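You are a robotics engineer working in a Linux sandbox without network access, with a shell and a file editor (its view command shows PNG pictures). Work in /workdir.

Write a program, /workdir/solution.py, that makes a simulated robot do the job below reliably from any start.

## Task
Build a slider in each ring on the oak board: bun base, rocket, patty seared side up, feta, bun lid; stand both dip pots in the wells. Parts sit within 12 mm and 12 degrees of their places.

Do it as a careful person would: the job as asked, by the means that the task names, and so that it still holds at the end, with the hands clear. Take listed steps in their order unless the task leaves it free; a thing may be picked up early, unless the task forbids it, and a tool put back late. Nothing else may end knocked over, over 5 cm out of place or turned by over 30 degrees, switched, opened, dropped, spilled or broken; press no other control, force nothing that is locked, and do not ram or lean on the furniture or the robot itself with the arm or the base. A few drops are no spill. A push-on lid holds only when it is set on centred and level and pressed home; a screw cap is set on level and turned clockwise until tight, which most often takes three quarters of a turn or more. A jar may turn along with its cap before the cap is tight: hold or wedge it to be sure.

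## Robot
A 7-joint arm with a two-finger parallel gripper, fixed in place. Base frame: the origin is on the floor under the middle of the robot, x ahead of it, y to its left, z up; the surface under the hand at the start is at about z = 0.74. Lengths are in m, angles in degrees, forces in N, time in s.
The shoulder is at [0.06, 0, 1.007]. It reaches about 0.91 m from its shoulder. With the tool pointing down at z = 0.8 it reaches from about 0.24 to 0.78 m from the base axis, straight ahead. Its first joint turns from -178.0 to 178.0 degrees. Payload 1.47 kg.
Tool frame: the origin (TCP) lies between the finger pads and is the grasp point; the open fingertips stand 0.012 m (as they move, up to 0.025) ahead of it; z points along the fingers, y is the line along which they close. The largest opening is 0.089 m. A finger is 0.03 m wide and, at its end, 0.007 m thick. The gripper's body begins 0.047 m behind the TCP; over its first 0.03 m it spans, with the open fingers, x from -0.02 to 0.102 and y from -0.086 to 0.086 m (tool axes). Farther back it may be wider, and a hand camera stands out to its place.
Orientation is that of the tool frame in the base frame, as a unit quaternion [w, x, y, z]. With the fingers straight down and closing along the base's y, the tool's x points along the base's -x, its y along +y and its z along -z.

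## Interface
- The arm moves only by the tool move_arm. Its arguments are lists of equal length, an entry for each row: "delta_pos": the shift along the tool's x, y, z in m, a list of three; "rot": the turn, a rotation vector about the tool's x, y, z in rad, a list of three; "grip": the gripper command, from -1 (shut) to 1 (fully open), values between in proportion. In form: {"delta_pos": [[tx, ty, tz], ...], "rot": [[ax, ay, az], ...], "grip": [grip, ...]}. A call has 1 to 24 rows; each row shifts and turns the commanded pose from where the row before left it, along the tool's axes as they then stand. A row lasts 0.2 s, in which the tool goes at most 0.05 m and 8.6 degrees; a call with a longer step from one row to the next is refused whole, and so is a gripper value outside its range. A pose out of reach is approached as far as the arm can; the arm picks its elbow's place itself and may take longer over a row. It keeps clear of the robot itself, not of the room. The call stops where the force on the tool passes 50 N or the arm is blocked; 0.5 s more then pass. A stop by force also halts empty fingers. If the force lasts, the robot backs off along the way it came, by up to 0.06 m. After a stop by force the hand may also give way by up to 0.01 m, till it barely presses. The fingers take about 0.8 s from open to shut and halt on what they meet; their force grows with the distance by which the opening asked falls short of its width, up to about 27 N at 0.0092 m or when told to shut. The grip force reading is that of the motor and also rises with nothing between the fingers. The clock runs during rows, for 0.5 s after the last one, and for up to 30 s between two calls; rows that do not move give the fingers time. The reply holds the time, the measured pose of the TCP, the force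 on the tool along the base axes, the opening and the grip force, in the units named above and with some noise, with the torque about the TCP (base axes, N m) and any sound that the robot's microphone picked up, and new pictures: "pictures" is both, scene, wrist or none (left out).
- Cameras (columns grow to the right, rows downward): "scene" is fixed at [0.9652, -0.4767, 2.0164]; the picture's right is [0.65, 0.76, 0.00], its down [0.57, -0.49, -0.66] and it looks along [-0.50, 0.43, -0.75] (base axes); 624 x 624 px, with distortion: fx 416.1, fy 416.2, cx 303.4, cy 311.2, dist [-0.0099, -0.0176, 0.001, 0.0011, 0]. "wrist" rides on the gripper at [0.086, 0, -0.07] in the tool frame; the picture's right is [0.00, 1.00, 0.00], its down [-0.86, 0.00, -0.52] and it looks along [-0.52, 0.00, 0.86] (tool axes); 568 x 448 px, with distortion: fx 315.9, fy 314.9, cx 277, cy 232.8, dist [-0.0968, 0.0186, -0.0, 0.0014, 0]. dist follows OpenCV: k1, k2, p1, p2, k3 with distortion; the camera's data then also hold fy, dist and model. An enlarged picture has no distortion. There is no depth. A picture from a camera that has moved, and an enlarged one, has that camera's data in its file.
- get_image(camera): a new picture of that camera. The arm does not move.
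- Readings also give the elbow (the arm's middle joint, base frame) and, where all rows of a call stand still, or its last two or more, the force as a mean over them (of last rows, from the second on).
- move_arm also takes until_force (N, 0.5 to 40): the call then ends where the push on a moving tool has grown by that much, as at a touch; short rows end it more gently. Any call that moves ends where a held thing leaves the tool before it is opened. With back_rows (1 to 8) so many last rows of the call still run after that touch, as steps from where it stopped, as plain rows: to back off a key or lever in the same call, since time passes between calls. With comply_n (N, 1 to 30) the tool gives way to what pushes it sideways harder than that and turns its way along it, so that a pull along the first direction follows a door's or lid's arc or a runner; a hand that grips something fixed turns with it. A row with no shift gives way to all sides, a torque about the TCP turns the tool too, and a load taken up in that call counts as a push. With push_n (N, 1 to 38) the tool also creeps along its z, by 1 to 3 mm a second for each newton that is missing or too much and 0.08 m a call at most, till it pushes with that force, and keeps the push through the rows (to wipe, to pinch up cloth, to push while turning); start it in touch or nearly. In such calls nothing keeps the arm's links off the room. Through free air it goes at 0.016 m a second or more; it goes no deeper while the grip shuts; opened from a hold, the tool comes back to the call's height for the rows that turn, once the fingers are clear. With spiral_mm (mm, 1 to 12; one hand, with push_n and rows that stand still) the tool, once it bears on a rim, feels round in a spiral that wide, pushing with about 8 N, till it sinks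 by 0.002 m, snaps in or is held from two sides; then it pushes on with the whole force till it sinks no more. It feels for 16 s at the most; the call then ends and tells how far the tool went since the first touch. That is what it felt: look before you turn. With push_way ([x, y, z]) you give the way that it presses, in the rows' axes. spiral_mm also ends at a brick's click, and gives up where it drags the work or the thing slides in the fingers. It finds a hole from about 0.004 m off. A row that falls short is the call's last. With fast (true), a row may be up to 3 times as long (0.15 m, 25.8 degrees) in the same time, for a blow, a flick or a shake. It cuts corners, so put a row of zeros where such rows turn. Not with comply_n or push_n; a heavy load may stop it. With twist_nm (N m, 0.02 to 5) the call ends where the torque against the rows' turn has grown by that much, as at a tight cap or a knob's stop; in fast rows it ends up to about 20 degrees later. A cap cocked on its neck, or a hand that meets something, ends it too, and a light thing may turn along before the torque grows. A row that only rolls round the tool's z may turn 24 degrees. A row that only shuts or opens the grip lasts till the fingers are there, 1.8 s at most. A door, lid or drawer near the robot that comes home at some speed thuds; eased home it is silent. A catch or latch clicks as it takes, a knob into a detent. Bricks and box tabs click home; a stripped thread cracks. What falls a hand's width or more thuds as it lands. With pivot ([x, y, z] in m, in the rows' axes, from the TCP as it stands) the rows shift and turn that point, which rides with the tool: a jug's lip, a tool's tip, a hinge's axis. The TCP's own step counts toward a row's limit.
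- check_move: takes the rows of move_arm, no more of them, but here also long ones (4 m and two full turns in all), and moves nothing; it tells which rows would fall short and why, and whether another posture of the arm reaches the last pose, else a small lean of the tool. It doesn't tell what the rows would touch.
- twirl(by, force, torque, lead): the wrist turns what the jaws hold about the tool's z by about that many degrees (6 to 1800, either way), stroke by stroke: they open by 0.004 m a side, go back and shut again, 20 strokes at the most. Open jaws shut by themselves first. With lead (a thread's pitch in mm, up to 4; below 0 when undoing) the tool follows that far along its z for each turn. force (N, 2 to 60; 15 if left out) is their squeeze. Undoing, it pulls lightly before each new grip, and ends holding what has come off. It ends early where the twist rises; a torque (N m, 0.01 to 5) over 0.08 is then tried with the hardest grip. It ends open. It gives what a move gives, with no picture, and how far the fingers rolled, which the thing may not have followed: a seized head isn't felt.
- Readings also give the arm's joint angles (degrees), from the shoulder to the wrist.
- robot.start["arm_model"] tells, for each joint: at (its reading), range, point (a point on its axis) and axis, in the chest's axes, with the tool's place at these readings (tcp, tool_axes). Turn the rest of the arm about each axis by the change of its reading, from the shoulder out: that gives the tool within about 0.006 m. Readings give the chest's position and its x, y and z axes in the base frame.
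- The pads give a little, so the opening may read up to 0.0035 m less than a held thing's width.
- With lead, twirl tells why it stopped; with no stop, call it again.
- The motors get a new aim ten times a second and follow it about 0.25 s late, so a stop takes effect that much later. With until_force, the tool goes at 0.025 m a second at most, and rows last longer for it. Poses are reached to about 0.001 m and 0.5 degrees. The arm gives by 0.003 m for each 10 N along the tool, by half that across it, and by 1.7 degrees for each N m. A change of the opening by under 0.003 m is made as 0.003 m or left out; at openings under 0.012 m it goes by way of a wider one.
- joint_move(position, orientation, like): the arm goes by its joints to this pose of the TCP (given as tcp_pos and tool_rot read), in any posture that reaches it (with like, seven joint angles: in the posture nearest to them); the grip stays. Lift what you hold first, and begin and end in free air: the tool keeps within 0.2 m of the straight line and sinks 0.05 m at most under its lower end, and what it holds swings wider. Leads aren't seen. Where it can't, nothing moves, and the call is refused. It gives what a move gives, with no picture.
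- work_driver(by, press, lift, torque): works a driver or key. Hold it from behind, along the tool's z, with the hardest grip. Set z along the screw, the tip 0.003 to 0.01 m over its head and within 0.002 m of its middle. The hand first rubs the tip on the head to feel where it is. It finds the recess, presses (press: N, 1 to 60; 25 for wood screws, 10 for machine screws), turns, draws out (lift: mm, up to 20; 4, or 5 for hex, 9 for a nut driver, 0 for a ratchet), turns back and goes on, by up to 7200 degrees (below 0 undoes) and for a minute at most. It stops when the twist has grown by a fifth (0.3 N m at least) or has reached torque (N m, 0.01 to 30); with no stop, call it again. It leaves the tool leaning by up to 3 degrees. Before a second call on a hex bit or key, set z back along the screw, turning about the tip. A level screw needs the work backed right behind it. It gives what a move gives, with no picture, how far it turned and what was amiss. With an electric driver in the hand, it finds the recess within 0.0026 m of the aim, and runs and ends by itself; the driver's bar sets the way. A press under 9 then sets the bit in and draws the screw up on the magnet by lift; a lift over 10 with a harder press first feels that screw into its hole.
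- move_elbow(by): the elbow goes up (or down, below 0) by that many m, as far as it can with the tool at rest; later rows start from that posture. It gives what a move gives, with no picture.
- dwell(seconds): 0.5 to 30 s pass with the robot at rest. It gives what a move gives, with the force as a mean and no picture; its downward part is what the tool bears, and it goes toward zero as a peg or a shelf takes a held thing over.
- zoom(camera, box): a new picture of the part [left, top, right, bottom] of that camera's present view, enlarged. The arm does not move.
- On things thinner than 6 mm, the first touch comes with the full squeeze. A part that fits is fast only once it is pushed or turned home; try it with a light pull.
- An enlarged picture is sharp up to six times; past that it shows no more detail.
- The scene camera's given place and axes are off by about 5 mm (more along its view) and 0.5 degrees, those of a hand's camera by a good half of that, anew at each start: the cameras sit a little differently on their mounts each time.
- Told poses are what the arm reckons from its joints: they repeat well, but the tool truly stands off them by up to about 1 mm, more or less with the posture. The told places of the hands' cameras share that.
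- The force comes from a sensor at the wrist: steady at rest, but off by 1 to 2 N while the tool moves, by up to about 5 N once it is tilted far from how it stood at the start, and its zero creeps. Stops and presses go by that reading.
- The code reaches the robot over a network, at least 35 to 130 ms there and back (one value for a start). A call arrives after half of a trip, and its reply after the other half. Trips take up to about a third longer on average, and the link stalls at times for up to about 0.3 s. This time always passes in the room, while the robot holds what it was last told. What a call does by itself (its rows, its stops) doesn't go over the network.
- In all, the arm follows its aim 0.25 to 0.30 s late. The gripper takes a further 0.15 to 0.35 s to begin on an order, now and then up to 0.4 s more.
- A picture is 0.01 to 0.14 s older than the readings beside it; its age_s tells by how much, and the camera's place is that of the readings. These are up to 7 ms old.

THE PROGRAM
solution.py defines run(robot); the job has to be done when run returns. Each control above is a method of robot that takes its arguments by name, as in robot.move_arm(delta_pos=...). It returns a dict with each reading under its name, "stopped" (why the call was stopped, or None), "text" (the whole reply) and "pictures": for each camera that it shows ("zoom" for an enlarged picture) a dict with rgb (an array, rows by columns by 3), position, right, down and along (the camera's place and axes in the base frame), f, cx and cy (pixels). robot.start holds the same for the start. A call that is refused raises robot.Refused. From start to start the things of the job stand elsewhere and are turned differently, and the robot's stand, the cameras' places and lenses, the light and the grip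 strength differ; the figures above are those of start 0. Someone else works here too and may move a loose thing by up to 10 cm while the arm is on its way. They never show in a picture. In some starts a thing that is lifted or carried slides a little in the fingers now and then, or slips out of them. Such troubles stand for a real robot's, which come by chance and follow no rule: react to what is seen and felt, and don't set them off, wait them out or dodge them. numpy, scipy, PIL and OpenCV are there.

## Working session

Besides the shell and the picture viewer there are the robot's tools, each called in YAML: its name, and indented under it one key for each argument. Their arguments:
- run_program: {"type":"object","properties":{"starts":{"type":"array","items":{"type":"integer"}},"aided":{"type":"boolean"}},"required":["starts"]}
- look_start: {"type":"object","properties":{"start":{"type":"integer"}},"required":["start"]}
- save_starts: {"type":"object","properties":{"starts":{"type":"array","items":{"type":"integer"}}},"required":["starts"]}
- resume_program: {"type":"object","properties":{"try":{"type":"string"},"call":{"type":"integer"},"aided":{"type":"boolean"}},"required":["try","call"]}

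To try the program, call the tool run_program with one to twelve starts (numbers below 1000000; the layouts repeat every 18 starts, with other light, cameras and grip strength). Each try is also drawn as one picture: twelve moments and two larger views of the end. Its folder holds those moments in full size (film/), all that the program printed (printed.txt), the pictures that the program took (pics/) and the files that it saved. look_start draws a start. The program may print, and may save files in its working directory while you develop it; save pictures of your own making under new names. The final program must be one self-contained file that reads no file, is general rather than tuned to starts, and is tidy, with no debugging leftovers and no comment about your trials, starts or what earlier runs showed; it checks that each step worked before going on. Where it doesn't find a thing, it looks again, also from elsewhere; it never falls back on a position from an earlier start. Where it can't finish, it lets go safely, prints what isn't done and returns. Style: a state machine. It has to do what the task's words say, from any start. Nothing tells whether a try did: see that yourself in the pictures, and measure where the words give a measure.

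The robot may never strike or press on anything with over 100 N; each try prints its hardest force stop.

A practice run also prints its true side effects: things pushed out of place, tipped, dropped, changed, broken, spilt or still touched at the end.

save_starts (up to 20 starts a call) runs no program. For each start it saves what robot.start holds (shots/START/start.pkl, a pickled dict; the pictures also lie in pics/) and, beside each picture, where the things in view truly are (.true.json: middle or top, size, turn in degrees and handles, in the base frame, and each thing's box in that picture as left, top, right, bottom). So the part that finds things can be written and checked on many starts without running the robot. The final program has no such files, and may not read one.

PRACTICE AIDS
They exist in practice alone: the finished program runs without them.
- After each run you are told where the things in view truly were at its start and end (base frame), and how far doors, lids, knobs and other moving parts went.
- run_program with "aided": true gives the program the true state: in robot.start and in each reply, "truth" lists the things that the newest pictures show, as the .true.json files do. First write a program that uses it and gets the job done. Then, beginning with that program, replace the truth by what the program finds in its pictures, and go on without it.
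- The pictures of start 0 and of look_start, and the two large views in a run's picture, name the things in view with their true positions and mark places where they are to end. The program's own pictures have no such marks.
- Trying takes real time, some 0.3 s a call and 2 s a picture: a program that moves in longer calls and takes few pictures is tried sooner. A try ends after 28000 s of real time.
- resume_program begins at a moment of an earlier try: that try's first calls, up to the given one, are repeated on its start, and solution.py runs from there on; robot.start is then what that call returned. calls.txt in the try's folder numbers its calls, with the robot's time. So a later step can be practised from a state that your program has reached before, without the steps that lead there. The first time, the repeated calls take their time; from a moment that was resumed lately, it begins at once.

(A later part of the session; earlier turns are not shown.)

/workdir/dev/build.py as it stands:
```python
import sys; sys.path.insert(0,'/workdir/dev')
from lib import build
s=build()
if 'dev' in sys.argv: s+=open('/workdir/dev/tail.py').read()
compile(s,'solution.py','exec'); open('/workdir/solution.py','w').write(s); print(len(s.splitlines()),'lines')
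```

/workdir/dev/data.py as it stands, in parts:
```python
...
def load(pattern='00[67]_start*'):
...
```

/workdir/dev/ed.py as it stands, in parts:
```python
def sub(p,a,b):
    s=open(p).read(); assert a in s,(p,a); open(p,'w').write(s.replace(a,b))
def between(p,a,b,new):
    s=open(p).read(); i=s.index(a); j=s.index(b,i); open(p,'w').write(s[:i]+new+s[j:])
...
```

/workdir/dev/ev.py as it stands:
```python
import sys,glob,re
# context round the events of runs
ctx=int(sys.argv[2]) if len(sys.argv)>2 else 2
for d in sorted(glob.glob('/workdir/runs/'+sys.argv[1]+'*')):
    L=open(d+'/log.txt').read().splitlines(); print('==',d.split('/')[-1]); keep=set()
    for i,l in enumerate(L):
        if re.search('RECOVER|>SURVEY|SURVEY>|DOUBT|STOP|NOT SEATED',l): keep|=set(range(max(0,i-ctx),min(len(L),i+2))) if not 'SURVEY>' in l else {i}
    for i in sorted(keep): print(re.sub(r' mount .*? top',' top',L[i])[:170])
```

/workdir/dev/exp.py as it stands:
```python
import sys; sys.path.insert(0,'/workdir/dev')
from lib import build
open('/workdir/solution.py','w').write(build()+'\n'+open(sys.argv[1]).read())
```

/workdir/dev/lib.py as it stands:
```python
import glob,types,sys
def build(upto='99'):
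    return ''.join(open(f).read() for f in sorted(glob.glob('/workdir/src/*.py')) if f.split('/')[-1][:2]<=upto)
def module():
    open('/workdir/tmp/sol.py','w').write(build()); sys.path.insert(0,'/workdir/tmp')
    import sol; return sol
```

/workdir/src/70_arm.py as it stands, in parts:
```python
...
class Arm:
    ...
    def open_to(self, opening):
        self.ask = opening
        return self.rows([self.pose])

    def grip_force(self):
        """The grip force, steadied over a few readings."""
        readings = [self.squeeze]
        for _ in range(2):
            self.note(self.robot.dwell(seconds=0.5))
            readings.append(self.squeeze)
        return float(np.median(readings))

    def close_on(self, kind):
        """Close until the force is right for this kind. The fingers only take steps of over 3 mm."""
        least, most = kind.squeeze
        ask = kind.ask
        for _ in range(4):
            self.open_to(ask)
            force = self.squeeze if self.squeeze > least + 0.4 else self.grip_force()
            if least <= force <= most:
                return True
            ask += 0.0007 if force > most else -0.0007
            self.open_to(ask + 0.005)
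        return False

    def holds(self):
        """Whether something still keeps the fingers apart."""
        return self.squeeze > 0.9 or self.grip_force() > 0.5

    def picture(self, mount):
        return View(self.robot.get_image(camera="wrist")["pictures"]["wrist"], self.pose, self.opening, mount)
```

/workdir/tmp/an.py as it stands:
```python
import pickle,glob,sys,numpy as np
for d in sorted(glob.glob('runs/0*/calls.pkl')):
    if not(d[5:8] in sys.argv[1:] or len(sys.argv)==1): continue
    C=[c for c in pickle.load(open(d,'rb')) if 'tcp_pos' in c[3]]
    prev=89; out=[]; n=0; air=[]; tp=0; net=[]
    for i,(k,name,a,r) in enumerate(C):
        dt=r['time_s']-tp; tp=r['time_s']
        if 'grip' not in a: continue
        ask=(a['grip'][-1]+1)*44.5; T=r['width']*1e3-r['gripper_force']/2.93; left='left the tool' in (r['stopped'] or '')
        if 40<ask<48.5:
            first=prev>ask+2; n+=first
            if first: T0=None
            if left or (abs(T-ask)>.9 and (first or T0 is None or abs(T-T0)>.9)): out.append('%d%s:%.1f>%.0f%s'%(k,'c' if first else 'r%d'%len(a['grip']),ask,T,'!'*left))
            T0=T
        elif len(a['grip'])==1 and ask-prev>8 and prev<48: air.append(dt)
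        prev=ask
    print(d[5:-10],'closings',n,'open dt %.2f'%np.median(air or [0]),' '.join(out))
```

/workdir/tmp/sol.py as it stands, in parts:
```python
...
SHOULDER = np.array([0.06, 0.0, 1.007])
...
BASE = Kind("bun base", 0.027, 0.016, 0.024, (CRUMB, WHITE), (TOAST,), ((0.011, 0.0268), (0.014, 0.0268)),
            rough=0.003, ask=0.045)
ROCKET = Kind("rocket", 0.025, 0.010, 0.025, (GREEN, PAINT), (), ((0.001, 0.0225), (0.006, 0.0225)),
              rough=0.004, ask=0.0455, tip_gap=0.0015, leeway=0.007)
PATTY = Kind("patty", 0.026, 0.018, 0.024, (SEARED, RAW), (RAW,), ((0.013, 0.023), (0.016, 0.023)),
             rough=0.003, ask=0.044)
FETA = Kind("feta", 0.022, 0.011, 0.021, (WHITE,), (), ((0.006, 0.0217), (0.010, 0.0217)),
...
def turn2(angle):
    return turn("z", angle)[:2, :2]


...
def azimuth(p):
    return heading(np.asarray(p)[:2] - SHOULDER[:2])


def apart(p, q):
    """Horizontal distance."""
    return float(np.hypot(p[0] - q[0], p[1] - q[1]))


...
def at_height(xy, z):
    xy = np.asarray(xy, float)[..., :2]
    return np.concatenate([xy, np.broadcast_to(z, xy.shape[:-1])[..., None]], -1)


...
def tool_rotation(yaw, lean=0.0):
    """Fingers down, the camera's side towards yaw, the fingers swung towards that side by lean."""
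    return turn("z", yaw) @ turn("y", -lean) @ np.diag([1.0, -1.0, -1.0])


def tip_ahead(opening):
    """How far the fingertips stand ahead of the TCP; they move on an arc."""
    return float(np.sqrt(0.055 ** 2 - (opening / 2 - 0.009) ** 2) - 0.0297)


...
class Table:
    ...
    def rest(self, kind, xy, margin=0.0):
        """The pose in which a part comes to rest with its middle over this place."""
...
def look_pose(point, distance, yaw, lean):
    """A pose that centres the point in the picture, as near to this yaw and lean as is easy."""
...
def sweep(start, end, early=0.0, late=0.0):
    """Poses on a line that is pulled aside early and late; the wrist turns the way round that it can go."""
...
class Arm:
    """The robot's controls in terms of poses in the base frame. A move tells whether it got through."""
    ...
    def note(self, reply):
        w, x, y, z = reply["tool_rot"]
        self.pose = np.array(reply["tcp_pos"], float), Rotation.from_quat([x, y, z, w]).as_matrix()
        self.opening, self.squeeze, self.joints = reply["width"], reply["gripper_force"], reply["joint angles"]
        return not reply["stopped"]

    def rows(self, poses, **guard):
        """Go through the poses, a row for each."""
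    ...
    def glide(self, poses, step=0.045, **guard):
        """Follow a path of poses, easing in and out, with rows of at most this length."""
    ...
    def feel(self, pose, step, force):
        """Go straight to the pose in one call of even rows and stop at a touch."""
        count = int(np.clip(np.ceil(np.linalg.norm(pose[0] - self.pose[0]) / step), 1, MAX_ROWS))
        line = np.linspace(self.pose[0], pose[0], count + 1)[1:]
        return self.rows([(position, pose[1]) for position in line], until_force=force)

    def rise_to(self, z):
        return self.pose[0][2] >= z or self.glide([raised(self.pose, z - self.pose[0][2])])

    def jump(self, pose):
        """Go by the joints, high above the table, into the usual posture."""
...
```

```bash
cd /workdir; cat runs/024_start40/out.txt; python3 -c "
import pickle,numpy as np,cv2
S=pickle.load(open('runs/024_start40/series.pkl','rb'))
for r,ps,d in S: print(r,d)
cv2.imwrite('tmp/m1.png',S[0][1][0][0][...,::-1])
"
```

```text
55>46 sleep | 1.3:46,46.0,46.2 1.3:46,46.3,46.2 1.5:37,45.8,45.9 1.3:37,46.3,46.4 1.9:46,46.0,45.8! 1.4:46,46.4,46.3 1.3:46,45.7,45.8 1.3:37,46.5,46.4 1.4:37,45.9,45.9 1.4:45,45.2,45.0 1.4:46,46.2,46.3 1.3:46,46.3,46.4 1.5:36,45.8,45.5 1.4:45,45.6,45.5 1.3:45,45.5,45.7
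55>46 | 1.3:46,45.9,45.7 1.3:39,47.6,44.4 1.4:46,45.8,45.9 1.3:46,45.9,45.8 1.4:37,45.9,46.0 1.4:45,45.3,45.6 1.4:46,45.7,45.8 1.3:46,45.9,46.0 1.3:37,45.7,45.7 1.3:37,46.3,46.5 1.3:46,45.9,46.1 1.4:45,45.9,46.0 1.3:46,46.1,46.3 1.3:37,46.5,46.4 1.4:37,46.7,46.6
70>46 sleep | 1.4:46,46.1,46.2 1.4:44,44.3,44.3 1.3:46,46.1,45.9 1.3:45,45.7,45.7 1.5:37,46.5,46.4 2.5:46,46.4,46.4! 1.4:41,45.0,45.0 1.3:46,45.8,45.6 1.3:41,46.0,46.1 1.3:46,45.8,45.8 1.3:46,45.9,46.0 1.3:46,45.7,45.6 1.3:46,45.6,45.6 1.4:46,45.8,45.8 1.3:38,46.1,50.0
55>46 still sleep | 1.6:46,46.4,46.2 1.2:46,45.8,45.9 1.9:46,46.4,46.5! 1.9:47,47.0,46.8! 1.2:46,46.2,46.3 1.3:43,43.5,43.8 1.2:46,45.9,46.0 1.1:45,45.5,45.7 1.2:45,45.0,45.0 2.0:46,45.9,46.0! 1.2:46,46.1,45.9 1.4:43,43.6,43.8 1.2:45,45.0,44.9 1.2:46,46.4,46.4 1.2:46,45.8,45.8
(46.300000000000004, 1.0, 1.2999999999999545, False) (46.300000000000004, 1.5, 2.3000000000000114, False)
(42.4, 15.7, 1.3000000000000114, False) (47.199999999999996, 1.0, 2.3000000000000114, False)
(46.800000000000004, 2.3, 1.3000000000000114, False) (46.800000000000004, 1.8, 2.3000000000000114, False)
(46.300000000000004, 2.3, 1.2999999999999545, False) (46.300000000000004, 1.2, 2.3000000000000114, False)
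(41.6, 0.1, 1.6000000000000227, False) (46.800000000000004, 1.2, 2.2999999999999545, False)
(46.300000000000004, 1.9, 1.3000000000000682, False) (46.300000000000004, 1.8, 2.199999999999932, False)
```

```bash
cd /workdir; python3 -c "
import pickle,numpy as np,cv2
S=pickle.load(open('runs/024_start40/series.pkl','rb'))
for r,ps,d in S:
    o=[]
    for im,age in ps:
        g=im.astype(float).mean(2); row=g[330:345].mean(0); dark=row<0.45*np.median(row[:40])
        i=np.flatnonzero(dark); l=i[i<280]; rr=i[i>280]
        o.append('%d'%(rr.min()-l.max()) if len(l) and len(rr) else '-')
    print(r[:2],' '.join(o))
"
```

```text
(46.300000000000004, 1.0) 23 2 2 2 4 3 15 2 3 3 3 2 2 4
(42.4, 15.7) 2 2 2 2 2 2 2 2 2 2 2 2 2 2
(46.800000000000004, 2.3) 2 2 2 2 2 2 2 2 2 2 2 2 2 2
(46.300000000000004, 2.3) 2 2 2 2 2 2 2 2 2 2 2 2 2 2
(41.6, 0.1) 2 2 2 2 2 2 2 2 2 2 2 2 2 2
(46.300000000000004, 1.9) 2 2 2 2 2 2 2 2 2 2 2 2 2 2
```

View /workdir/tmp/m1.png

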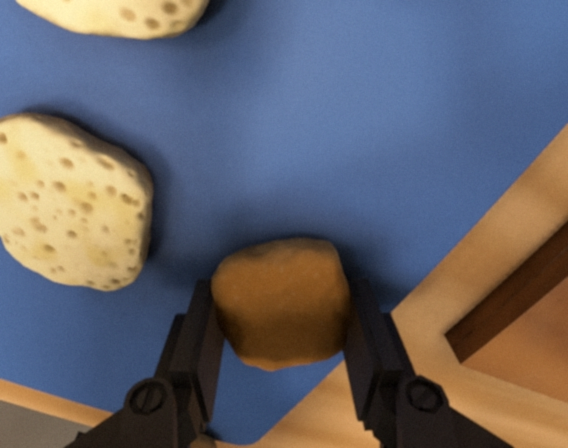

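```bash
cd /workdir; python3 -c "
import pickle,numpy as np,cv2
S=pickle.load(open('runs/024_start40/series.pkl','rb'))
G=lambda im:cv2.cvtColor(im,cv2.COLOR_RGB2GRAY).astype(np.float32)
g0=G(S[0][1][0][0]); tl=g0[375:415,125:170]; tr=g0[375:415,402:447]
for r,ps,d in S:
    o=[]
    for im,age in ps:
        g=G(im)[360:435]
        l=cv2.minMaxLoc(cv2.matchTemplate(g[:,:280],tl,cv2.TM_CCOEFF_NORMED))[3][0]; rr=280+cv2.minMaxLoc(cv2.matchTemplate(g[:,280:],tr,cv2.TM_CCOEFF_NORMED))[3][0]
        o.append('%d'%(rr-l-277))
    print(r[:2],' '.join(o))
"
```

```text
(46.300000000000004, 1.0) 0 0 0 0 0 0 0 0 0 0 0 0 0 0
(42.4, 15.7) -20 -22 -22 10 10 6 4 2 2 0 -2 -4 -10 -17
(46.800000000000004, 2.3) 2 1 1 1 1 1 1 1 1 1 1 1 1 1
(46.300000000000004, 2.3) 0 0 0 0 0 0 0 0 0 0 0 0 0 0
(41.6, 0.1) -10 10 0 0 0 2 2 2 2 2 2 2 2 2
(46.300000000000004, 1.9) 0 0 0 0 0 0 0 0 0 0 0 0 0 0
```

```bash
cd /workdir; cat > tmp/e11.py <<'EOF'
def run(robot):
    a=Arm(robot); g=lambda w:2*w/89-1; Z=[0,0,0]; out=[]
    def f(r): return (r['width']*1e3,r['gripper_force'],bool(r['stopped']))
    def mv(w):
        r=robot.move_arm(delta_pos=[Z],rot=[Z],grip=[g(w)]); a.note(r); return f(r)
    dw=lambda:f(robot.dwell(seconds=.5))
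    ts=[]
    for p in ((.5,.25),(.55,-.38)):
        a.jump(look_pose(np.array([*p,.74]),.45,azimuth(p),31)); ts+=[t for t in robot.get_image(camera='wrist')['truth'] if all(apart(t['centre'],q['centre'])>.01 for q in ts)]
    def goto(t):
        a.ask=.07; a.rise_to(.9); a.jump(look_pose(np.array(t['centre']),.3,azimuth(t['centre']),31))
        t=min([q for q in robot.get_image(camera='wrist')['truth'] if q['name']==t['name']],key=lambda q:apart(q['centre'],t['centre']))
        c=np.array(t['centre']); z=c[2]-t['size'][2]/2+.002+tip_ahead(.045); ln=0 if apart(c,SHOULDER)<.7 else 12; R=tool_rotation(azimuth(c),ln); z+=.003*(ln>0)
        a.glide(sweep(a.pose,(at_height(c,.85),R))); a.glide([(at_height(c,z+.03),R)]); a.feel((at_height(c,z),R),.004,3.5)
        return c,z,ln
    rng=np.random.default_rng(1)
    for name,asks in (('rocket',(47.5,46.5,45.5)),('goat',(46.5,45.3,44)),('bun base',(48,47,46)),('bun lid',(47.5,46.5,45.5))):
        for t,w in zip([t for t in ts if t['name'].startswith(name)],asks):
            c,z,ln=goto(t); o=[]
            for i in range(9):
                a.ask=.07; a.rows([a.pose,(at_height(c,z),tool_rotation(azimuth(c)+rng.uniform(-20,20),ln))])
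                rs=[mv(w),dw(),dw()]; T=rs[0][0]-rs[0][1]/2.93
                o.append('%.1f/%.1f'%(rs[2][0],(rs[2][1]+rs[1][1])/2)+('(%.0f)'%T if abs(T-w)>1.3 else '')+'!'*any(r[2] for r in rs))
            mv(70); out.append('%s %.1f: '%(name,w)+' '.join(o))
    open('out.txt','w').write('\n'.join(out)+'\n')
    a.ask=.07; a.rise_to(.9)
EOF
python3 dev/exp.py tmp/e11.py
```

```text
(no output)
```

run_program:
  starts: [40]
  aided: true

```text
start 40: the program ran to its end; ended at 743 s after 520 calls; force stops 0; side effects: slider patty broken; picture: runs/025_start40/film.png
truly, at the start (base frame, m): oak tasting board middle [0.597, -0.09, 0.749], turned -90.0 degrees; bun base middle [0.507, 0.224, 0.756], turned -178.0 degrees; bun base middle [0.415, 0.35, 0.748], turned 87.0 degrees; bun base middle [0.59, 0.234, 0.756], turned -176.0 degrees; rocket tuft middle [0.497, -0.295, 0.753], turned 127.0 degrees; rocket tuft middle [0.388, -0.3, 0.745], turned 118.0 degrees; rocket tuft middle [0.759, -0.349, 0.745], turned 25.0 degrees; goat patty middle [0.392, -0.398, 0.749], turned -160.0 degrees; goat patty middle [0.541, -0.378, 0.757], turned 116.0 degrees; goat patty middle [0.67, -0.314, 0.757], turned -41.0 degrees; feta slice middle [0.427, -0.475, 0.753], turned -24.0 degrees; feta slice middle [0.552, -0.497, 0.753], turned -103.0 degrees; feta slice middle [0.638, -0.497, 0.753], turned -56.0 degrees; bun lid middle [0.369, 0.151, 0.757], turned -39.0 degrees; bun lid middle [0.504, 0.147, 0.759], turned -143.0 degrees; bun lid middle [0.59, 0.347, 0.751], turned 103.0 degrees
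truly, at the end (base frame, m): oak tasting board middle [0.597, -0.09, 0.749], turned -90.0 degrees; bun base middle [0.508, 0.224, 0.756], turned 176.0 degrees; bun base middle [0.415, 0.348, 0.748], turned 88.0 degrees; bun base middle [0.592, 0.234, 0.756], turned -176.0 degrees; rocket tuft middle [0.432, -0.333, 0.751], turned 158.0 degrees; rocket tuft middle [0.38, -0.294, 0.745], turned 138.0 degrees; rocket tuft middle [0.759, -0.349, 0.745], turned 25.0 degrees; goat patty middle [0.341, -0.386, 0.749], turned -123.0 degrees; goat patty middle [0.5, -0.425, 0.757], turned 134.0 degrees; goat patty middle [0.6, -0.326, 0.757], turned -21.0 degrees; feta slice middle [0.421, -0.549, 0.753], turned -6.0 degrees; feta slice middle [0.547, -0.534, 0.753], turned -86.0 degrees; feta slice middle [0.63, -0.509, 0.753], turned -39.0 degrees; bun lid middle [0.368, 0.151, 0.757], turned -33.0 degrees; bun lid middle [0.505, 0.146, 0.759], turned -142.0 degrees; bun lid middle [0.59, 0.346, 0.751], turned 103.0 degrees
```

```bash
cd /workdir; cat runs/025_start40/out.txt
```

```text
rocket 47.5: 48.0/0.4(39) 48.0/1.1(51)! 48.0/1.5(50)! 48.0/0.8 47.6/0.1 47.6/0.0 48.0/0.8 47.2/0.4 47.6/0.6
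rocket 46.5: 45.6/2.8(45) 48.0/5.0 47.2/3.7 48.4/3.3 47.6/3.6 46.8/0.8(41) 46.8/0.8 46.8/0.7 46.8/1.7
rocket 45.5: 45.6/0.0 45.6/0.0 45.6/0.1 45.6/0.1 45.6/0.0 45.6/0.2 45.6/0.1 45.6/0.1 45.6/0.1
goat 46.5: 46.8/1.1! 47.2/2.9 51.9/11.0 51.9/14.1(49) 50.0/11.5 51.2/12.7 48.0/5.5 48.9/8.8 45.6/0.2!
goat 45.3: 45.6/1.9 44.4/3.5(43) 46.3/2.8 46.1/1.4 44.4/3.7(43) 45.6/1.4(39) 44.8/2.5 44.0/3.0(43) 44.8/1.4
goat 44.0: 44.8/3.2 45.2/3.1 45.2/3.4 44.0/3.8(37) 44.8/2.1 44.4/2.5 42.8/4.2(41) 44.4/2.4 42.8/3.8(42)
bun base 48.0: 48.4/1.6 46.8/3.2(46) 48.4/1.8 48.4/1.4! 56.4/2.6(40) 48.4/1.4 46.3/3.1(45) 48.4/1.9! 57.5/0.6(39)
bun base 47.0: 48.0/2.7 48.0/2.7 47.6/2.6 47.6/2.5 47.6/2.9 46.1/4.2(45) 47.6/2.3 47.6/2.5 47.6/1.8
bun base 46.0: 47.2/7.6(39) 46.3/1.2! 47.2/1.5(37) 47.2/2.6 46.8/1.8 46.3/3.0! 46.3/1.9! 44.8/3.0(44) 44.8/2.5(43)
bun lid 47.5: 46.1/3.3(45) 48.0/1.3! 48.0/0.8! 47.6/1.6 46.1/2.5(45) 46.8/1.1 48.0/1.0! 46.1/2.8(45) 48.4/1.1(40)
bun lid 46.5: 47.2/1.9 47.2/2.7 47.2/2.8 47.2/2.2 46.3/2.2! 47.2/2.0 44.8/3.3(44) 46.8/1.4 47.2/1.4!
bun lid 45.5: 46.8/3.0 46.1/3.7 44.4/4.0(43) 46.8/3.0 46.8/3.0 46.1/3.8 46.3/1.4! 46.1/1.6 44.4/2.5(44)
```

```bash
cd /workdir; cat > tmp/e12.py <<'EOF'
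def run(robot):
    a=Arm(robot); g=lambda w:2*w/89-1; Z=[0,0,0]; out=[]
    def f(r): return (r['width']*1e3,r['gripper_force'],bool(r['stopped']))
    def mv(w):
        r=robot.move_arm(delta_pos=[Z],rot=[Z],grip=[g(w)]); a.note(r); return f(r)
    dw=lambda:f(robot.dwell(seconds=.5))
    ts=[]
    for sw in (50,15,-15,-50):
        p=SHOULDER[:2]+turn2(sw)@[.52,0]
        a.jump(look_pose(np.array([*p,.74]),.42,azimuth(p),31)); ts+=[t for t in robot.get_image(camera='wrist')['truth'] if all(apart(t['centre'],q['centre'])>.01 for q in ts)]
    def goto(t):
        a.ask=.07; a.rise_to(.9); a.jump(look_pose(np.array(t['centre']),.3,azimuth(t['centre']),31))
        t=min([q for q in robot.get_image(camera='wrist')['truth'] if q['name']==t['name']],key=lambda q:apart(q['centre'],t['centre']))
        c=np.array(t['centre']); z=c[2]-t['size'][2]/2+.002+tip_ahead(.045); ln=0 if apart(c,SHOULDER)<.7 else 25; R=tool_rotation(azimuth(c),ln); z+=.005*(ln>0)
        a.glide(sweep(a.pose,(at_height(c,.85),R))); a.glide([(at_height(c,z+.03),R)]); a.feel((at_height(c,z),R),.004,3.5)
        return c,z,ln
    for name,goals,st in (('rocket',(7.5,11,16),1),('goat',(5.5,7,9),1.5),('bun base',(5.5,6.5,8),1.5),('bun lid',(5,6,7.5),1.5)):
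        for t,F in zip([t for t in ts if t['name'].startswith(name)],goals):
            c,z,ln=goto(t); o=[]; w=47
            for i in range(14):
                mv(62); rs=[mv(w),dw()]; force=(rs[0][1]+rs[1][1])/2
                o.append('%.0f:%.1f'%(w,force))
                if force>F-.3: break
                w-=st*(2 if force<F-3 else 1)
            mv(70); out.append('%s tilt %d: '%(name,t['tilt'])+' '.join(o))
    open('out.txt','w').write('\n'.join(out)+'\n')
    a.ask=.07; a.rise_to(.9)
EOF
python3 dev/exp.py tmp/e12.py
```

```text
(no output)
```

run_program:
  starts: [42]
  aided: true

```text
start 42: the program ran to its end; ended at 336 s after 257 calls; force stops 0; side effects: slider patty broken; picture: runs/026_start42/film.png
truly, at the start (base frame, m): oak tasting board middle [0.441, 0.019, 0.749], turned -85.0 degrees; bun base middle [0.24, 0.305, 0.756], turned 9.0 degrees; bun base middle [0.259, 0.461, 0.748], turned -116.0 degrees; bun base middle [0.43, 0.351, 0.756], turned -174.0 degrees; rocket tuft middle [0.246, -0.141, 0.745], turned 107.0 degrees; rocket tuft middle [0.425, -0.225, 0.753], turned -133.0 degrees; rocket tuft middle [0.534, -0.211, 0.753], turned 45.0 degrees; goat patty middle [0.307, -0.261, 0.757], turned -38.0 degrees; goat patty middle [0.402, -0.31, 0.757], turned -163.0 degrees; goat patty middle [0.667, -0.183, 0.749], turned -16.0 degrees; feta slice middle [0.478, -0.391, 0.753], turned 164.0 degrees; feta slice middle [0.402, -0.397, 0.753], turned -103.0 degrees; bun lid middle [0.326, 0.367, 0.759], turned -2.0 degrees; bun lid middle [0.343, 0.281, 0.759], turned 173.0 degrees; bun lid middle [0.433, 0.264, 0.759], turned -94.0 degrees; dip pot middle [0.611, 0.35, 0.758], turned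 -67.0 degrees
truly, at the end (base frame, m): oak tasting board middle [0.441, 0.019, 0.749], turned -85.0 degrees; bun base middle [0.24, 0.305, 0.756], turned 11.0 degrees; bun base middle [0.259, 0.461, 0.748], turned -117.0 degrees; bun base middle [0.43, 0.351, 0.756], turned -177.0 degrees; rocket tuft middle [0.424, -0.226, 0.753], turned -134.0 degrees; goat patty middle [0.307, -0.261, 0.757], turned -35.0 degrees; goat patty middle [0.402, -0.311, 0.757], turned -163.0 degrees; goat patty middle [0.668, -0.184, 0.749], turned -16.0 degrees; feta slice middle [0.478, -0.391, 0.753], turned 164.0 degrees; bun lid middle [0.326, 0.367, 0.759], turned -1.0 degrees; bun lid middle [0.343, 0.281, 0.759], turned 175.0 degrees; bun lid middle [0.433, 0.263, 0.759], turned -98.0 degrees; dip pot middle [0.611, 0.35, 0.758], turned -67.0 degrees; dip pot middle [0.506, 0.286, 0.766], turned -10.0 degrees; bun board middle [0.388, 0.306, 0.744], turned -88.0 degrees
```

```bash
cd /workdir; cat runs/026_start42/out.txt
```

```text
rocket tilt 0: 47:1.8 45:4.8 44:6.8 43:8.2
rocket tilt 0: 47:1.6 45:3.4 43:7.2 41:9.6 40:12.0
rocket tilt 20: 47:2.0 45:4.5 43:5.7 41:12.5 39:14.7 38:16.7
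goat tilt 0: 47:1.3 44:3.0 42:3.7 41:5.0 40:6.0
goat tilt 0: 47:2.0 44:3.7 41:5.6 40:6.7 38:8.1
goat tilt 0: 47:1.8 44:3.2 41:4.6 38:7.2 36:8.0 35:9.0
bun base tilt 0: 47:3.3 46:3.2 44:4.8 42:5.4
bun base tilt 0: 47:2.4 44:4.5 42:5.7 41:6.3
bun base tilt 0: 47:2.5 44:4.5 41:6.7 40:8.4
bun lid tilt 0: 47:2.3 46:3.2 44:4.1 42:5.4
bun lid tilt 0: 47:1.9 44:3.7 42:5.4 41:7.2
bun lid tilt 0: 47:2.1 44:3.6 41:5.8 40:7.3
```

```bash
cd /workdir; cat dev/ed.py
python3 - <<'EOF'
import sys; sys.path.insert(0,'dev')
from ed import *
sub(H,"rough=0.003, ask=0.045)\nROCKET","rough=0.003, ask=0.0475)\nROCKET")
sub(H,"ask=0.0455,","ask=0.0465,")
sub(H,"rough=0.003, ask=0.044)","rough=0.003, ask=0.046)")
sub(H,"rough=0.003, ask=0.045)\nPOT","rough=0.003, ask=0.047)\nPOT")
between(A,"    def grip_force(self):","    def picture(",'''    def grip_force(self):
        """The grip force, from three readings with the fingers at rest: they can hunt on soft food."""
        readings = [(self.opening, self.squeeze)]
        while len(readings) < 3 or len(readings) < 10 and (np.ptp(readings[-3:], axis=0) > (0.001, 2.0)).any():
            self.note(self.robot.dwell(seconds=0.5))
            readings.append((self.opening, self.squeeze))
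        return float(np.median(readings[-3:], axis=0)[1])

    def close_on(self, kind):
        """Close until the force is right for this kind. The fingers only take steps of over 3 mm."""
        least, most = kind.squeeze
        ask = kind.ask
        for _ in range(5):
            self.open_to(ask)
            force = self.grip_force()
            if least <= force <= most:
                return True
            ask += 0.001 if force > most else -0.001
            self.open_to(ask + 0.008)
        return False

    def holds(self):
        """Whether something still keeps the fingers apart."""
        return self.squeeze > 0.9 or self.grip_force() > 0.45

''')
EOF
grep -n "def picture" -B3 src/70_arm.py; python3 dev/build.py dev
```

```text
def sub(p,a,b):
    s=open(p).read(); assert a in s,(p,a); open(p,'w').write(s.replace(a,b))
def between(p,a,b,new):
    s=open(p).read(); i=s.index(a); j=s.index(b,i); open(p,'w').write(s[:i]+new+s[j:])
H,G,V,C,B,Q,T,P,A,J=['/workdir/src/'+f+'.py' for f in '10_head 20_geom 30_view 35_colour 40_board 50_parts 55_table 60_plan 70_arm 80_job'.split()]
D='/workdir/dev/tail.py'
94-        """Whether something still keeps the fingers apart."""
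95-        return self.squeeze > 0.9 or self.grip_force() > 0.45
96-
97:    def picture(self, mount):
1617 lines
```

run_program:
  starts: [40]
  aided: true

```text
start 40: the program ran to its end; ended at 853 s after 472 calls; force stops 0; side effects: none; picture: runs/027_start40/film.png
truly, at the start (base frame, m): oak tasting board middle [0.597, -0.09, 0.749], turned -90.0 degrees; bun base middle [0.507, 0.224, 0.756], turned -178.0 degrees; bun base middle [0.415, 0.35, 0.748], turned 87.0 degrees; bun base middle [0.59, 0.234, 0.756], turned -176.0 degrees; rocket tuft middle [0.497, -0.295, 0.753], turned 127.0 degrees; rocket tuft middle [0.388, -0.3, 0.745], turned 118.0 degrees; rocket tuft middle [0.759, -0.349, 0.745], turned 25.0 degrees; goat patty middle [0.392, -0.398, 0.749], turned -160.0 degrees; goat patty middle [0.541, -0.378, 0.757], turned 116.0 degrees; goat patty middle [0.67, -0.314, 0.757], turned -41.0 degrees; feta slice middle [0.427, -0.475, 0.753], turned -24.0 degrees; feta slice middle [0.552, -0.497, 0.753], turned -103.0 degrees; feta slice middle [0.638, -0.497, 0.753], turned -56.0 degrees; bun lid middle [0.369, 0.151, 0.757], turned -39.0 degrees; bun lid middle [0.504, 0.147, 0.759], turned -143.0 degrees; bun lid middle [0.59, 0.347, 0.751], turned 103.0 degrees
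truly, at the end (base frame, m): oak tasting board middle [0.597, -0.09, 0.749], turned -90.0 degrees; bun base middle [0.631, -0.09, 0.766], turned 146.0 degrees; bun base middle [0.633, 0.004, 0.766], turned 70.0 degrees; bun base middle [0.631, -0.186, 0.766], turned 163.0 degrees; rocket tuft middle [0.632, 0.004, 0.779], turned 143.0 degrees; rocket tuft middle [0.635, -0.091, 0.779], turned 122.0 degrees; rocket tuft middle [0.631, -0.186, 0.779], turned -4.0 degrees; goat patty middle [0.632, -0.186, 0.793], turned -168.0 degrees; goat patty middle [0.63, -0.09, 0.793], turned 127.0 degrees; goat patty middle [0.633, 0.005, 0.793], turned -35.0 degrees; feta slice middle [0.633, -0.187, 0.807], turned -9.0 degrees; feta slice middle [0.632, -0.091, 0.807], turned -81.0 degrees; feta slice middle [0.632, 0.005, 0.807], turned -54.0 degrees; bun lid middle [0.63, -0.087, 0.823], turned 93.0 degrees; bun lid middle [0.633, -0.186, 0.823], turned -162.0 degrees; bun lid middle [0.633, 0.005, 0.823], turned 92.0 degrees
All three sliders and both pots are in place.
t 853 calls 472 ['83:GRIP>RECOVER(bun base)', '84:RECOVER>SURVEY(bun base)', '172:CARRY>RECOVER(rocket)', '175:RECOVER>SURVEY(rocket)', '226:CARRY>RECOVER(patty)', '231:CHOOSE>SURVEY(patty)']
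```

```bash
cd /workdir; python3 dev/ev.py 027 1; python3 tmp/an.py 027; grep "GRIP>" runs/027_start40/log.txt | cut -c1-80
```

```text
== 027_start40
28 52s SURVEY>CHOOSE {'patty': 3, 'feta': 3, 'dip pot': 2, 'bun base': 3, 'bun lid': 3, 'rocket': 3} top 757.7 seats [0, 0, 0, 0, 0] board err [-0.2  0.7] 0.1
60 119s APPROACH>GRIP err [ 0.6 -0.9  0.3] tilt 0/0 cost 0.0 lean 0 op 78 J [ 25.  17.  21. 121.  -9.  44.   6.]
83 147s GRIP>RECOVER ask 50.5 w 50.8 gf 0.1 calls 23
84 149s RECOVER>SURVEY 
115 186s SURVEY>CHOOSE {'patty': 3, 'bun base': 1, 'feta': 3, 'dip pot': 2, 'bun lid': 3, 'rocket': 3} top 757.7 seats [0, 1, 1, 0, 0] board err [-0.2  0.7] 0.1
148 255s APPROACH>GRIP err [1.4 1.7 0.3] tilt 0/0 cost 0.3 lean 0 op 74 J [-38.   7.  -4. 132.   1.  41. -40.]
  STOP 152 move_arm stopped in row 1: the held thing left the tool; the commanded pose is now the measured one [0.2, 0.0, 0.0]
156 267s GRIP>CARRY ask 46.5 w 48.0 gf 3.9 calls 8 hold [ 0.2  0.  24.8]
171 294s GRIP>CARRY ask 46.5 w 47.6 gf 3.5 calls 7 hold [-9.2 -0.  27.5]
  STOP 172 move_arm stopped in row 11: the held thing left the tool; the commanded pose is now the measured one [0.6, 0.3, -0.4]
172 298s CARRY>RECOVER gf 0.0 J [  1.  42. -18.  93.   1.  30.  35.]
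175 301s RECOVER>SURVEY 
201 334s SURVEY>CHOOSE {'patty': 3, 'dip pot': 2, 'bun lid': 3, 'feta': 3, 'rocket': 1} top 757.7 seats [2, 2, 1, 0, 0] board err [-0.2  0.7] 0.1
225 383s GRIP>CARRY ask 46.0 w 45.2 gf 2.0 calls 7 hold [-0.3  0.  26.9]
  STOP 226 move_arm stopped in row 12: the held thing left the tool; the commanded pose is now the measured one [0.3, -0.4, 0.2]
226 387s CARRY>RECOVER gf 2.0 J [-14.  20.  -7. 120.   4.  39.   7.]
226 387s RECOVER>CARRY 
227 391s CARRY>SET_DOWN gf 2.0 J [-19.  11. -10. 138.   4.  31.  -2.]
231 397s CHECK>CHOOSE 
231 397s CHOOSE>SURVEY 
262 436s SURVEY>CHOOSE {'dip pot': 2, 'patty': 3, 'feta': 3, 'bun lid': 3} top 757.7 seats [2, 2, 2, 0, 0] board err [-0.2  0.7] 0.1
279 480s APPROACH>GRIP err [-2.3 -0.5  0.3] tilt 0/0 cost 0.0 lean 0 op 76 J [-34.  34.  -4.  90.   3.  56.  -2.]
  STOP 283 move_arm stopped in row 1: the held thing left the tool; the commanded pose is now the measured one [0.6, -0.2, 0.0]
  STOP 287 move_arm stopped in row 1: the held thing left the tool; the commanded pose is now the measured one [0.5, 0.1, -0.6]
290 496s GRIP>CARRY ask 45.0 w 45.6 gf 1.0 calls 11 hold [ 0.2  0.  25.8]
382 679s APPROACH>GRIP err [-2.8  0.7  0.1] tilt 14/16 cost 11.7 lean 20 op 78 J [  19.   -9.    4.  148.    6.   46. -157.]
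  STOP 386 move_arm stopped in row 1: the held thing left the tool; the commanded pose is now the measured one [0.4, 0.0, 0.0]
389 692s GRIP>CARRY ask 47.0 w 48.0 gf 1.3 calls 7 hold [-2.   0.  30.4]
027_start40 closings 27 open dt 1.20 34c:47.5>45 121c:47.5>45 152c:46.5>47! 172r17:46.5>46! 222c:46.0>44 226r24:46.0>45! 268c:46.0>45 283c:46.0>46! 287c:45.0>46! 369c:47.0>44 386c:47.0>48! 451c:45.0>44
37 72s GRIP>CARRY ask 47.5 w 46.3 gf 2.6 calls 7 hold [-0.6  0.  25.9]
52 100s GRIP>CARRY ask 47.5 w 48.0 gf 1.4 calls 7 hold [-0.5  0.  25.2]
83 147s GRIP>RECOVER ask 50.5 w 50.8 gf 0.1 calls 23
124 209s GRIP>CARRY ask 47.5 w 46.3 gf 3.3 calls 7 hold [ 0.8  0.  26.1]
139 236s GRIP>CARRY ask 46.5 w 47.2 gf 1.6 calls 7 hold [ 0.4 -0.  25.1]
156 267s GRIP>CARRY ask 46.5 w 48.0 gf 3.9 calls 8 hold [ 0.2  0.  24.8]
171 294s GRIP>CARRY ask 46.5 w 47.6 gf 3.5 calls 7 hold [-9.2 -0.  27.5]
210 358s GRIP>CARRY ask 46.5 w 47.2 gf 2.1 calls 7 hold [-1.8  0.  27.7]
225 383s GRIP>CARRY ask 46.0 w 45.2 gf 2.0 calls 7 hold [-0.3  0.  26.9]
271 461s GRIP>CARRY ask 46.0 w 45.6 gf 1.9 calls 7 hold [-0.1  0.  26. ]
290 496s GRIP>CARRY ask 45.0 w 45.6 gf 1.0 calls 11 hold [ 0.2  0.  25.8]
305 526s GRIP>CARRY ask 46.0 w 46.3 gf 1.5 calls 7 hold [-0.1  0.  26.3]
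325 562s GRIP>CARRY ask 41.1 w 42.4 gf 3.4 calls 11 hold [-9.1 -0.  28.1]
341 595s GRIP>CARRY ask 42.1 w 43.5 gf 5.7 calls 7 hold [ 0.5  0.  25.3]
357 624s GRIP>CARRY ask 42.1 w 43.5 gf 3.7 calls 7 hold [-0.2  0.  26. ]
372 652s GRIP>CARRY ask 47.0 w 45.2 gf 3.1 calls 7 hold [-0.2  0.  26.3]
389 692s GRIP>CARRY ask 47.0 w 48.0 gf 1.3 calls 7 hold [-2.   0.  30.4]
408 731s GRIP>CARRY ask 47.0 w 47.6 gf 2.4 calls 7 hold [ 0.1  0.  25.5]
423 762s GRIP>CARRY ask 45.0 w 48.4 gf 10.9 calls 7 hold [-8.3  0.  45.8]
437 786s GRIP>CARRY ask 45.0 w 49.6 gf 13.5 calls 7 hold [-0.1  0.  41.7]
454 820s GRIP>CARRY ask 45.0 w 49.6 gf 16.1 calls 7 hold [-0.1  0.  41.9]
```

resume_program:
  try: "013_start36"
  call: 144
  aided: true

```text
start 36: the program ran to its end; ended at 1938 s after 935 calls; force stops 0; side effects: slider rocket broken; picture: runs/028_start36/film.png
truly, at the start (base frame, m): oak tasting board middle [0.545, 0.02, 0.749], turned -89.0 degrees; bun base middle [0.334, 0.337, 0.756], turned 170.0 degrees; bun base middle [0.422, 0.347, 0.756], turned -83.0 degrees; bun base middle [0.503, 0.459, 0.748], turned -90.0 degrees; rocket tuft middle [0.384, -0.185, 0.753], turned -33.0 degrees; rocket tuft middle [0.467, -0.217, 0.753], turned -23.0 degrees; rocket tuft middle [0.781, -0.234, 0.745], turned -130.0 degrees; goat patty middle [0.327, -0.301, 0.749], turned -64.0 degrees; goat patty middle [0.502, -0.31, 0.757], turned -163.0 degrees; goat patty middle [0.693, -0.186, 0.749], turned 19.0 degrees; feta slice middle [0.423, -0.34, 0.753], turned 79.0 degrees; feta slice middle [0.33, -0.406, 0.745], turned 66.0 degrees; feta slice middle [0.615, -0.408, 0.753], turned 63.0 degrees; bun lid middle [0.368, 0.247, 0.759], turned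 170.0 degrees; bun lid middle [0.336, 0.427, 0.751], turned -28.0 degrees; bun lid middle [0.523, 0.373, 0.759], turned -138.0 degrees
truly, at the end (base frame, m): oak tasting board middle [0.545, 0.02, 0.749], turned -89.0 degrees; bun base middle [0.701, 0.045, 0.748], turned 97.0 degrees; bun base middle [0.575, 0.115, 0.766], turned -112.0 degrees; rocket tuft middle [0.578, 0.115, 0.779], turned -2.0 degrees; rocket tuft middle [0.581, -0.073, 0.784], turned -153.0 degrees; goat patty middle [0.579, 0.116, 0.793], turned -136.0 degrees; goat patty middle [0.743, -0.06, 0.749], turned -109.0 degrees; feta slice middle [0.33, -0.406, 0.745], turned 66.0 degrees; bun lid middle [0.584, -0.071, 0.769], turned -146.0 degrees; bun lid middle [0.578, 0.117, 0.823], turned -52.0 degrees; bun lid middle [0.58, 0.021, 0.823], turned -155.0 degrees; dip pot middle [0.499, -0.028, 0.767], turned -119.0 degrees; dip pot middle [0.496, 0.067, 0.767], turned -166.0 degrees
Not done: ring 3 lacks patty, feta, bun lid.
t 1938 calls 935 ['91:GRIP>RECOVER(rocket)', '100:CHOOSE>SURVEY(rocket)', '199:GRIP>RECOVER(rocket)', '200:RECOVER>SURVEY(rocket)', '238:AIM>CARRY(rocket)', '243:CHOOSE>SURVEY(rocket)', '302:CHECK>SURVEY(patty)', '341:CHECK>SURVEY(patty)', '390:CHECK>SURVEY(patty)', '430:CHECK>SURVEY(patty)', '506:CHECK>SURVEY(patty)', '555:CHECK>SURVEY(patty)', '598:CHECK>SURVEY(patty)', '638:CHECK>SURVEY(patty)', '686:CHECK>SURVEY(patty)', '726:CHECK>SURVEY(patty)', '756:CHOOSE>SURVEY(patty)', '781:CHOOSE>SURVEY(patty)', '810:CHOOSE>SURVEY(patty)']
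```

```bash
cd /workdir; grep -v "^  STOP" runs/028_start36/log.txt | sed 's/ mount .* top/ top/; s/ J \[.*//' | grep -v "AIM>SET\|CARRY>AIM" | cut -c1-330 | head -95
```

```text
28 341s SURVEY>CHOOSE {'bun lid': 2, 'patty': 3, 'feta': 3, 'dip pot': 2, 'bun base': 3, 'rocket': 3} top 756.6 seats [0, 0, 0, 0, 0] TUMBLED patty [756.9 122.1 747.6] tilt 180 TRULY {('goat patty', (0.759, 0.12, 0.749), 180), ('bun base', (0.701, 0.045, 0.748), 180), ('bun lid', (0.757, 0.2, 0.751), 180)} board err [-1.   0.4] 
28 341s CHOOSE>APPROACH bun base at [758.4 203.1 738.6] -> ring 3
30 358s APPROACH>GRIP err n/a cost 2.5 lean 10 op 78
37 369s GRIP>CARRY ask 47.5 w 48.2 gf 1.6 calls 7 hold [-0.5  0.  27.8]
42 384s SET_DOWN>CHECK at [-0.8  0.2  0. ] F [0.1, -0.2, -0.1] touch
43 384s CHECK>CHOOSE true n/a seen [0.9 2. ]
43 384s CHOOSE>APPROACH bun base at [334.2 336.9 746.6] -> ring 2
45 389s APPROACH>GRIP err [-0.7  0.1  1.4] tilt 0/0 cost 0.1 lean 0 op 78
52 399s GRIP>CARRY ask 47.5 w 47.9 gf 1.9 calls 7 hold [-1.1  0.  25.8]
57 412s SET_DOWN>CHECK at [-0.  -0.2 -0.5] F [0.3, -0.5, -0.2] touch
58 412s CHECK>CHOOSE true [-0.1 -0.1  1.4] tilt 0/0 seen [-0.4 -0.2]
58 412s CHOOSE>APPROACH bun base at [502.4 459.4 738.6] -> ring 1
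60 416s APPROACH>GRIP err [-0.7 -0.7  1.4] tilt 0/0 cost 0.0 lean 0 op 78
69 430s GRIP>CARRY ask 47.5 w 47.9 gf 2.0 calls 9 hold [ 0.2  0.  25.6]
75 444s SET_DOWN>CHECK at [-0.6 -0.5 -0.1] F [-0.1, -0.4, 0.2] touch
76 444s CHECK>CHOOSE true [-1.4 -0.4  1.4] tilt 0/0 seen [-1.3  0.6]
76 444s CHOOSE>APPROACH rocket at [ 467.7 -214.3  746.6] -> ring 1
78 449s APPROACH>GRIP err [ 1.4 -2.2  1.4] tilt 0/0 cost 0.0 lean 0 op 74
91 465s GRIP>RECOVER ask 45.5 w 46.1 gf 0.6 calls 13 hold [ 0.2  0.  25.4]
93 467s RECOVER>CARRY 
96 471s CARRY>SET_DOWN gf 0.7
99 478s SET_DOWN>CHECK at [ 0.4  0.3 -1.5] F [0.1, -0.2, -0.2] touch
100 478s CHECK>CHOOSE 
100 478s CHOOSE>SURVEY 
131 516s SURVEY>CHOOSE {'feta': 3, 'patty': 3, 'dip pot': 2, 'bun lid': 2, 'rocket': 3} top 756.6 seats [1, 1, 1, 0, 0] TUMBLED patty [757.4 122.8 747.6] tilt 180 TRULY {('goat patty', (0.759, 0.12, 0.749), 180), ('bun lid', (0.583, -0.071, 0.769), 180), ('bun base', (0.701, 0.045, 0.748), 180)} board err [-1.   0.4] 0.2
131 516s CHOOSE>APPROACH rocket at [ 470.1 -215.2  746.6] -> ring 1
133 534s APPROACH>GRIP err [0.7 0.3 1.4] tilt 0/0 cost 0.0 lean 0 op 74
153 559s GRIP>CARRY ask 43.5 w 44.3 gf 1.2 calls 20 hold [-0.1 -0.  25. ]
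158 572s SET_DOWN>CHECK at [-0.2 -1.1 -1.4] F [0.2, -0.2, 0.4] touch
159 572s CHECK>CHOOSE true [ 1.2 -1.   1.4] tilt 0/0 seen [ 1.  -0.1]
159 572s CHOOSE>APPROACH rocket at [ 385.3 -181.2  746.6] -> ring 2
161 576s APPROACH>GRIP err [0.6 1.1 1.4] tilt 0/0 cost 1.1 lean 0 op 74
168 586s GRIP>CARRY ask 46.5 w 47.9 gf 2.8 calls 7 hold [ 0.8 -0.  25.8]
173 600s SET_DOWN>CHECK at [-0.2  0.6 -1. ] F [0.1, -0.1, 0.4] touch
174 600s CHECK>CHOOSE true [0.7 1.1 1.4] tilt 0/0 seen [-0.6  1. ]
174 600s CHOOSE>APPROACH rocket at [ 778.4 -233.7  738.6] -> ring 3
176 603s APPROACH>GRIP err [-0.2  1.2  1.4] tilt 0/0 cost 3.3 lean 20 op 74
199 631s GRIP>RECOVER ask 49.5 w 49.3 gf 0.0 calls 23
200 632s RECOVER>SURVEY 
227 664s SURVEY>CHOOSE {'bun lid': 2, 'patty': 3, 'feta': 3, 'dip pot': 2, 'rocket': 1} top 756.6 seats [2, 2, 1, 0, 0] TUMBLED patty [755.3 122.4 747.6] tilt 180 TRULY {('goat patty', (0.759, 0.12, 0.749), 180), ('bun lid', (0.583, -0.071, 0.769), 180), ('bun base', (0.701, 0.045, 0.748), 180)} board err [-1.   0.4] 0.2
227 664s CHOOSE>APPROACH rocket at [ 771.3 -332.2  738.6] -> ring 3
229 682s APPROACH>GRIP err [-0.   1.1  1.4] tilt 0/0 cost 5.1 lean 27 op 74
236 692s GRIP>CARRY ask 46.5 w 47.2 gf 1.7 calls 7 hold [-10.8   0.   26.4]
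238 698s AIM>CARRY true [-1.4  0.5 -0.2] tilt 0/1 seen 1.6 fit 0.74 BOARD DOUBT
239 702s CARRY>SET_DOWN gf 2.0
242 708s SET_DOWN>CHECK at [ 0.6 -0.1  0.1] F [0.0, -0.3, -0.1] touch
243 708s CHECK>CHOOSE 
243 708s CHOOSE>SURVEY 
274 745s SURVEY>CHOOSE {'patty': 3, 'feta': 3, 'dip pot': 2, 'bun lid': 2, 'rocket': 1} top 756.6 seats [2, 2, 1, 0, 0] TUMBLED patty [757.5 122.7 747.6] tilt 180 TRULY {('goat patty', (0.759, 0.12, 0.749), 180), ('bun lid', (0.583, -0.071, 0.769), 180), ('bun base', (0.701, 0.045, 0.748), 180)} board err [-1.   0.4] 0.2
274 745s CHOOSE>APPROACH rocket at [ 580.5 -215.3  746.6] -> ring 3
276 767s APPROACH>GRIP err [-1.3  0.9  1.4] tilt 0/0 cost 0.0 lean 0 op 74
283 776s GRIP>CARRY ask 46.5 w 47.2 gf 1.8 calls 7 hold [-0.2  0.  25.7]
288 785s SET_DOWN>CHECK at [0.8 0.1 4.6] F [0.0, -0.5, 0.6] touch
289 785s CHECK>CHOOSE true [-0.3  0.8  6.4] tilt 0/0 seen [-2.3  0.3]
289 785s CHOOSE>APPROACH patty at [757.5 122.7 756.6] -> None
291 790s APPROACH>GRIP err [ 2.3 -1.5  1.4] tilt 180/180 cost 40.2 lean 180 op 76
298 800s GRIP>CARRY ask 46.0 w 46.8 gf 2.3 calls 7 hold [-0.5  0.   6.8]
299 806s CARRY>SET_DOWN gf 1.5
302 813s SET_DOWN>CHECK at [-0.4  0.4 -0.9] F [0.4, -0.5, -0.4] touch
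302 813s CHECK>SURVEY 
328 845s SURVEY>CHOOSE {'bun lid': 2, 'patty': 3, 'feta': 3, 'dip pot': 2} top 756.6 seats [2, 2, 2, 0, 0] TUMBLED patty [740.6 -56.9 747.6] tilt 180 TRULY {('goat patty', (0.742, -0.059, 0.749), 180), ('bun lid', (0.584, -0.071, 0.769), 180), ('bun base', (0.701, 0.045, 0.748), 180)} board err [-1.   0.4] 0.2
328 845s CHOOSE>APPROACH patty at [740.6 -56.9 756.6] -> None
330 864s APPROACH>GRIP err [ 1.  -2.5  1.4] tilt 180/180 cost 38.0 lean 180 op 76
337 874s GRIP>CARRY ask 46.0 w 46.4 gf 1.3 calls 7 hold [0.2 0.  7. ]
338 876s CARRY>SET_DOWN gf 1.3
341 883s SET_DOWN>CHECK at [-0.5  0.2 -0.6] F [0.4, -0.4, -0.8] touch
341 883s CHECK>SURVEY 
371 919s SURVEY>CHOOSE {'feta': 3, 'patty': 3, 'dip pot': 2, 'bun lid': 2} top 756.6 seats [2, 2, 2, 0, 0] TUMBLED patty [738.4 -52.7 747.6] tilt 180 TRULY {('bun lid', (0.584, -0.071, 0.769), 180), ('goat patty', (0.74, -0.055, 0.749), 180), ('bun base', (0.701, 0.045, 0.748), 180)} board err [-1.   0.4] 0.2
371 919s CHOOSE>APPROACH patty at [738.4 -52.7 756.6] -> None
373 938s APPROACH>GRIP err [ 0.  -1.2  1.4] tilt 180/180 cost 38.2 lean 180 op 76
386 954s GRIP>CARRY ask 46.0 w 46.4 gf 1.1 calls 13 hold [-0.4 -0.   6.3]
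387 957s CARRY>SET_DOWN gf 1.4
390 964s SET_DOWN>CHECK at [ 0.  -0.3 -1.3] F [0.5, -0.4, -0.4] touch
390 964s CHECK>SURVEY 
417 995s SURVEY>CHOOSE {'feta': 3, 'bun lid': 2, 'patty': 3, 'dip pot': 2} top 756.6 seats [2, 2, 2, 0, 0] TUMBLED patty [739.3 -56.8 747.6] tilt 180 TRULY {('bun lid', (0.584, -0.071, 0.769), 180), ('goat patty', (0.74, -0.06, 0.749), 180), ('bun base', (0.701, 0.045, 0.748), 180)} board err [-1.   0.4] 0.2
417 995s CHOOSE>APPROACH patty at [739.3 -56.8 756.6] -> None
419 1010s APPROACH>GRIP err [-0.3 -0.8  1.4] tilt 180/180 cost 38.1 lean 180 op 76
426 1020s GRIP>CARRY ask 46.0 w 46.1 gf 1.3 calls 7 hold [-0.3  0.   6.8]
427 1022s CARRY>SET_DOWN gf 1.0
430 1030s SET_DOWN>CHECK at [ 0.6  0.1 -1.7] F [0.0, -0.3, 0.4] touch
430 1030s CHECK>SURVEY 
461 1066s SURVEY>CHOOSE {'feta': 3, 'patty': 3, 'dip pot': 2, 'bun lid': 2} top 756.6 seats [2, 2, 2, 0, 0] TUMBLED patty [738.3 -57.  747.6] tilt 180 TRULY {('goat patty', (0.74, -0.059, 0.749), 180), ('bun lid', (0.584, -0.071, 0.769), 180), ('bun base', (0.701, 0.045, 0.748), 180)} board err [-1.   0.4] 0.2
461 1066s CHOOSE>APPROACH patty at [ 501.9 -307.9  746.6] -> ring 1
463 1089s APPROACH>GRIP err [ 1.  -0.4  1.4] tilt 0/0 cost 0.0 lean 0 op 76
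470 1099s GRIP>CARRY ask 46.0 w 46.4 gf 1.8 calls 7 hold [-0.6 -0.  26.8]
476 1114s SET_DOWN>CHECK at [ 0.5  0.  -1.1] F [0.0, -0.7, 0.4] touch
477 1114s CHECK>CHOOSE true [1.  0.  1.4] tilt 0/0 seen [0.6 1.2]
477 1114s CHOOSE>APPROACH patty at [ 326.2 -299.9  738.6] -> ring 2
479 1119s APPROACH>GRIP err [2.2 0.4 1.4] tilt 0/0 cost 0.6 lean 0 op 76
486 1129s GRIP>CARRY ask 46.0 w 46.8 gf 2.0 calls 7 hold [-0.5  0.  25.3]
492 1145s SET_DOWN>CHECK at [-0.4 -0.4 -0.9] F [0.1, -0.4, -0.2] touch
493 1145s CHECK>CHOOSE true [1.9 0.5 1.4] tilt 0/0 seen [ 0.5 -0.1]
493 1145s CHOOSE>APPROACH patty at [738.3 -57.  756.6] -> None
495 1150s APPROACH>GRIP err [ 1.6 -2.2  1.4] tilt 180/180 cost 38.3 lean 180 op 76
502 1160s GRIP>CARRY ask 46.0 w 46.4 gf 1.3 calls 7 hold [0.3 0.  6.6]
```

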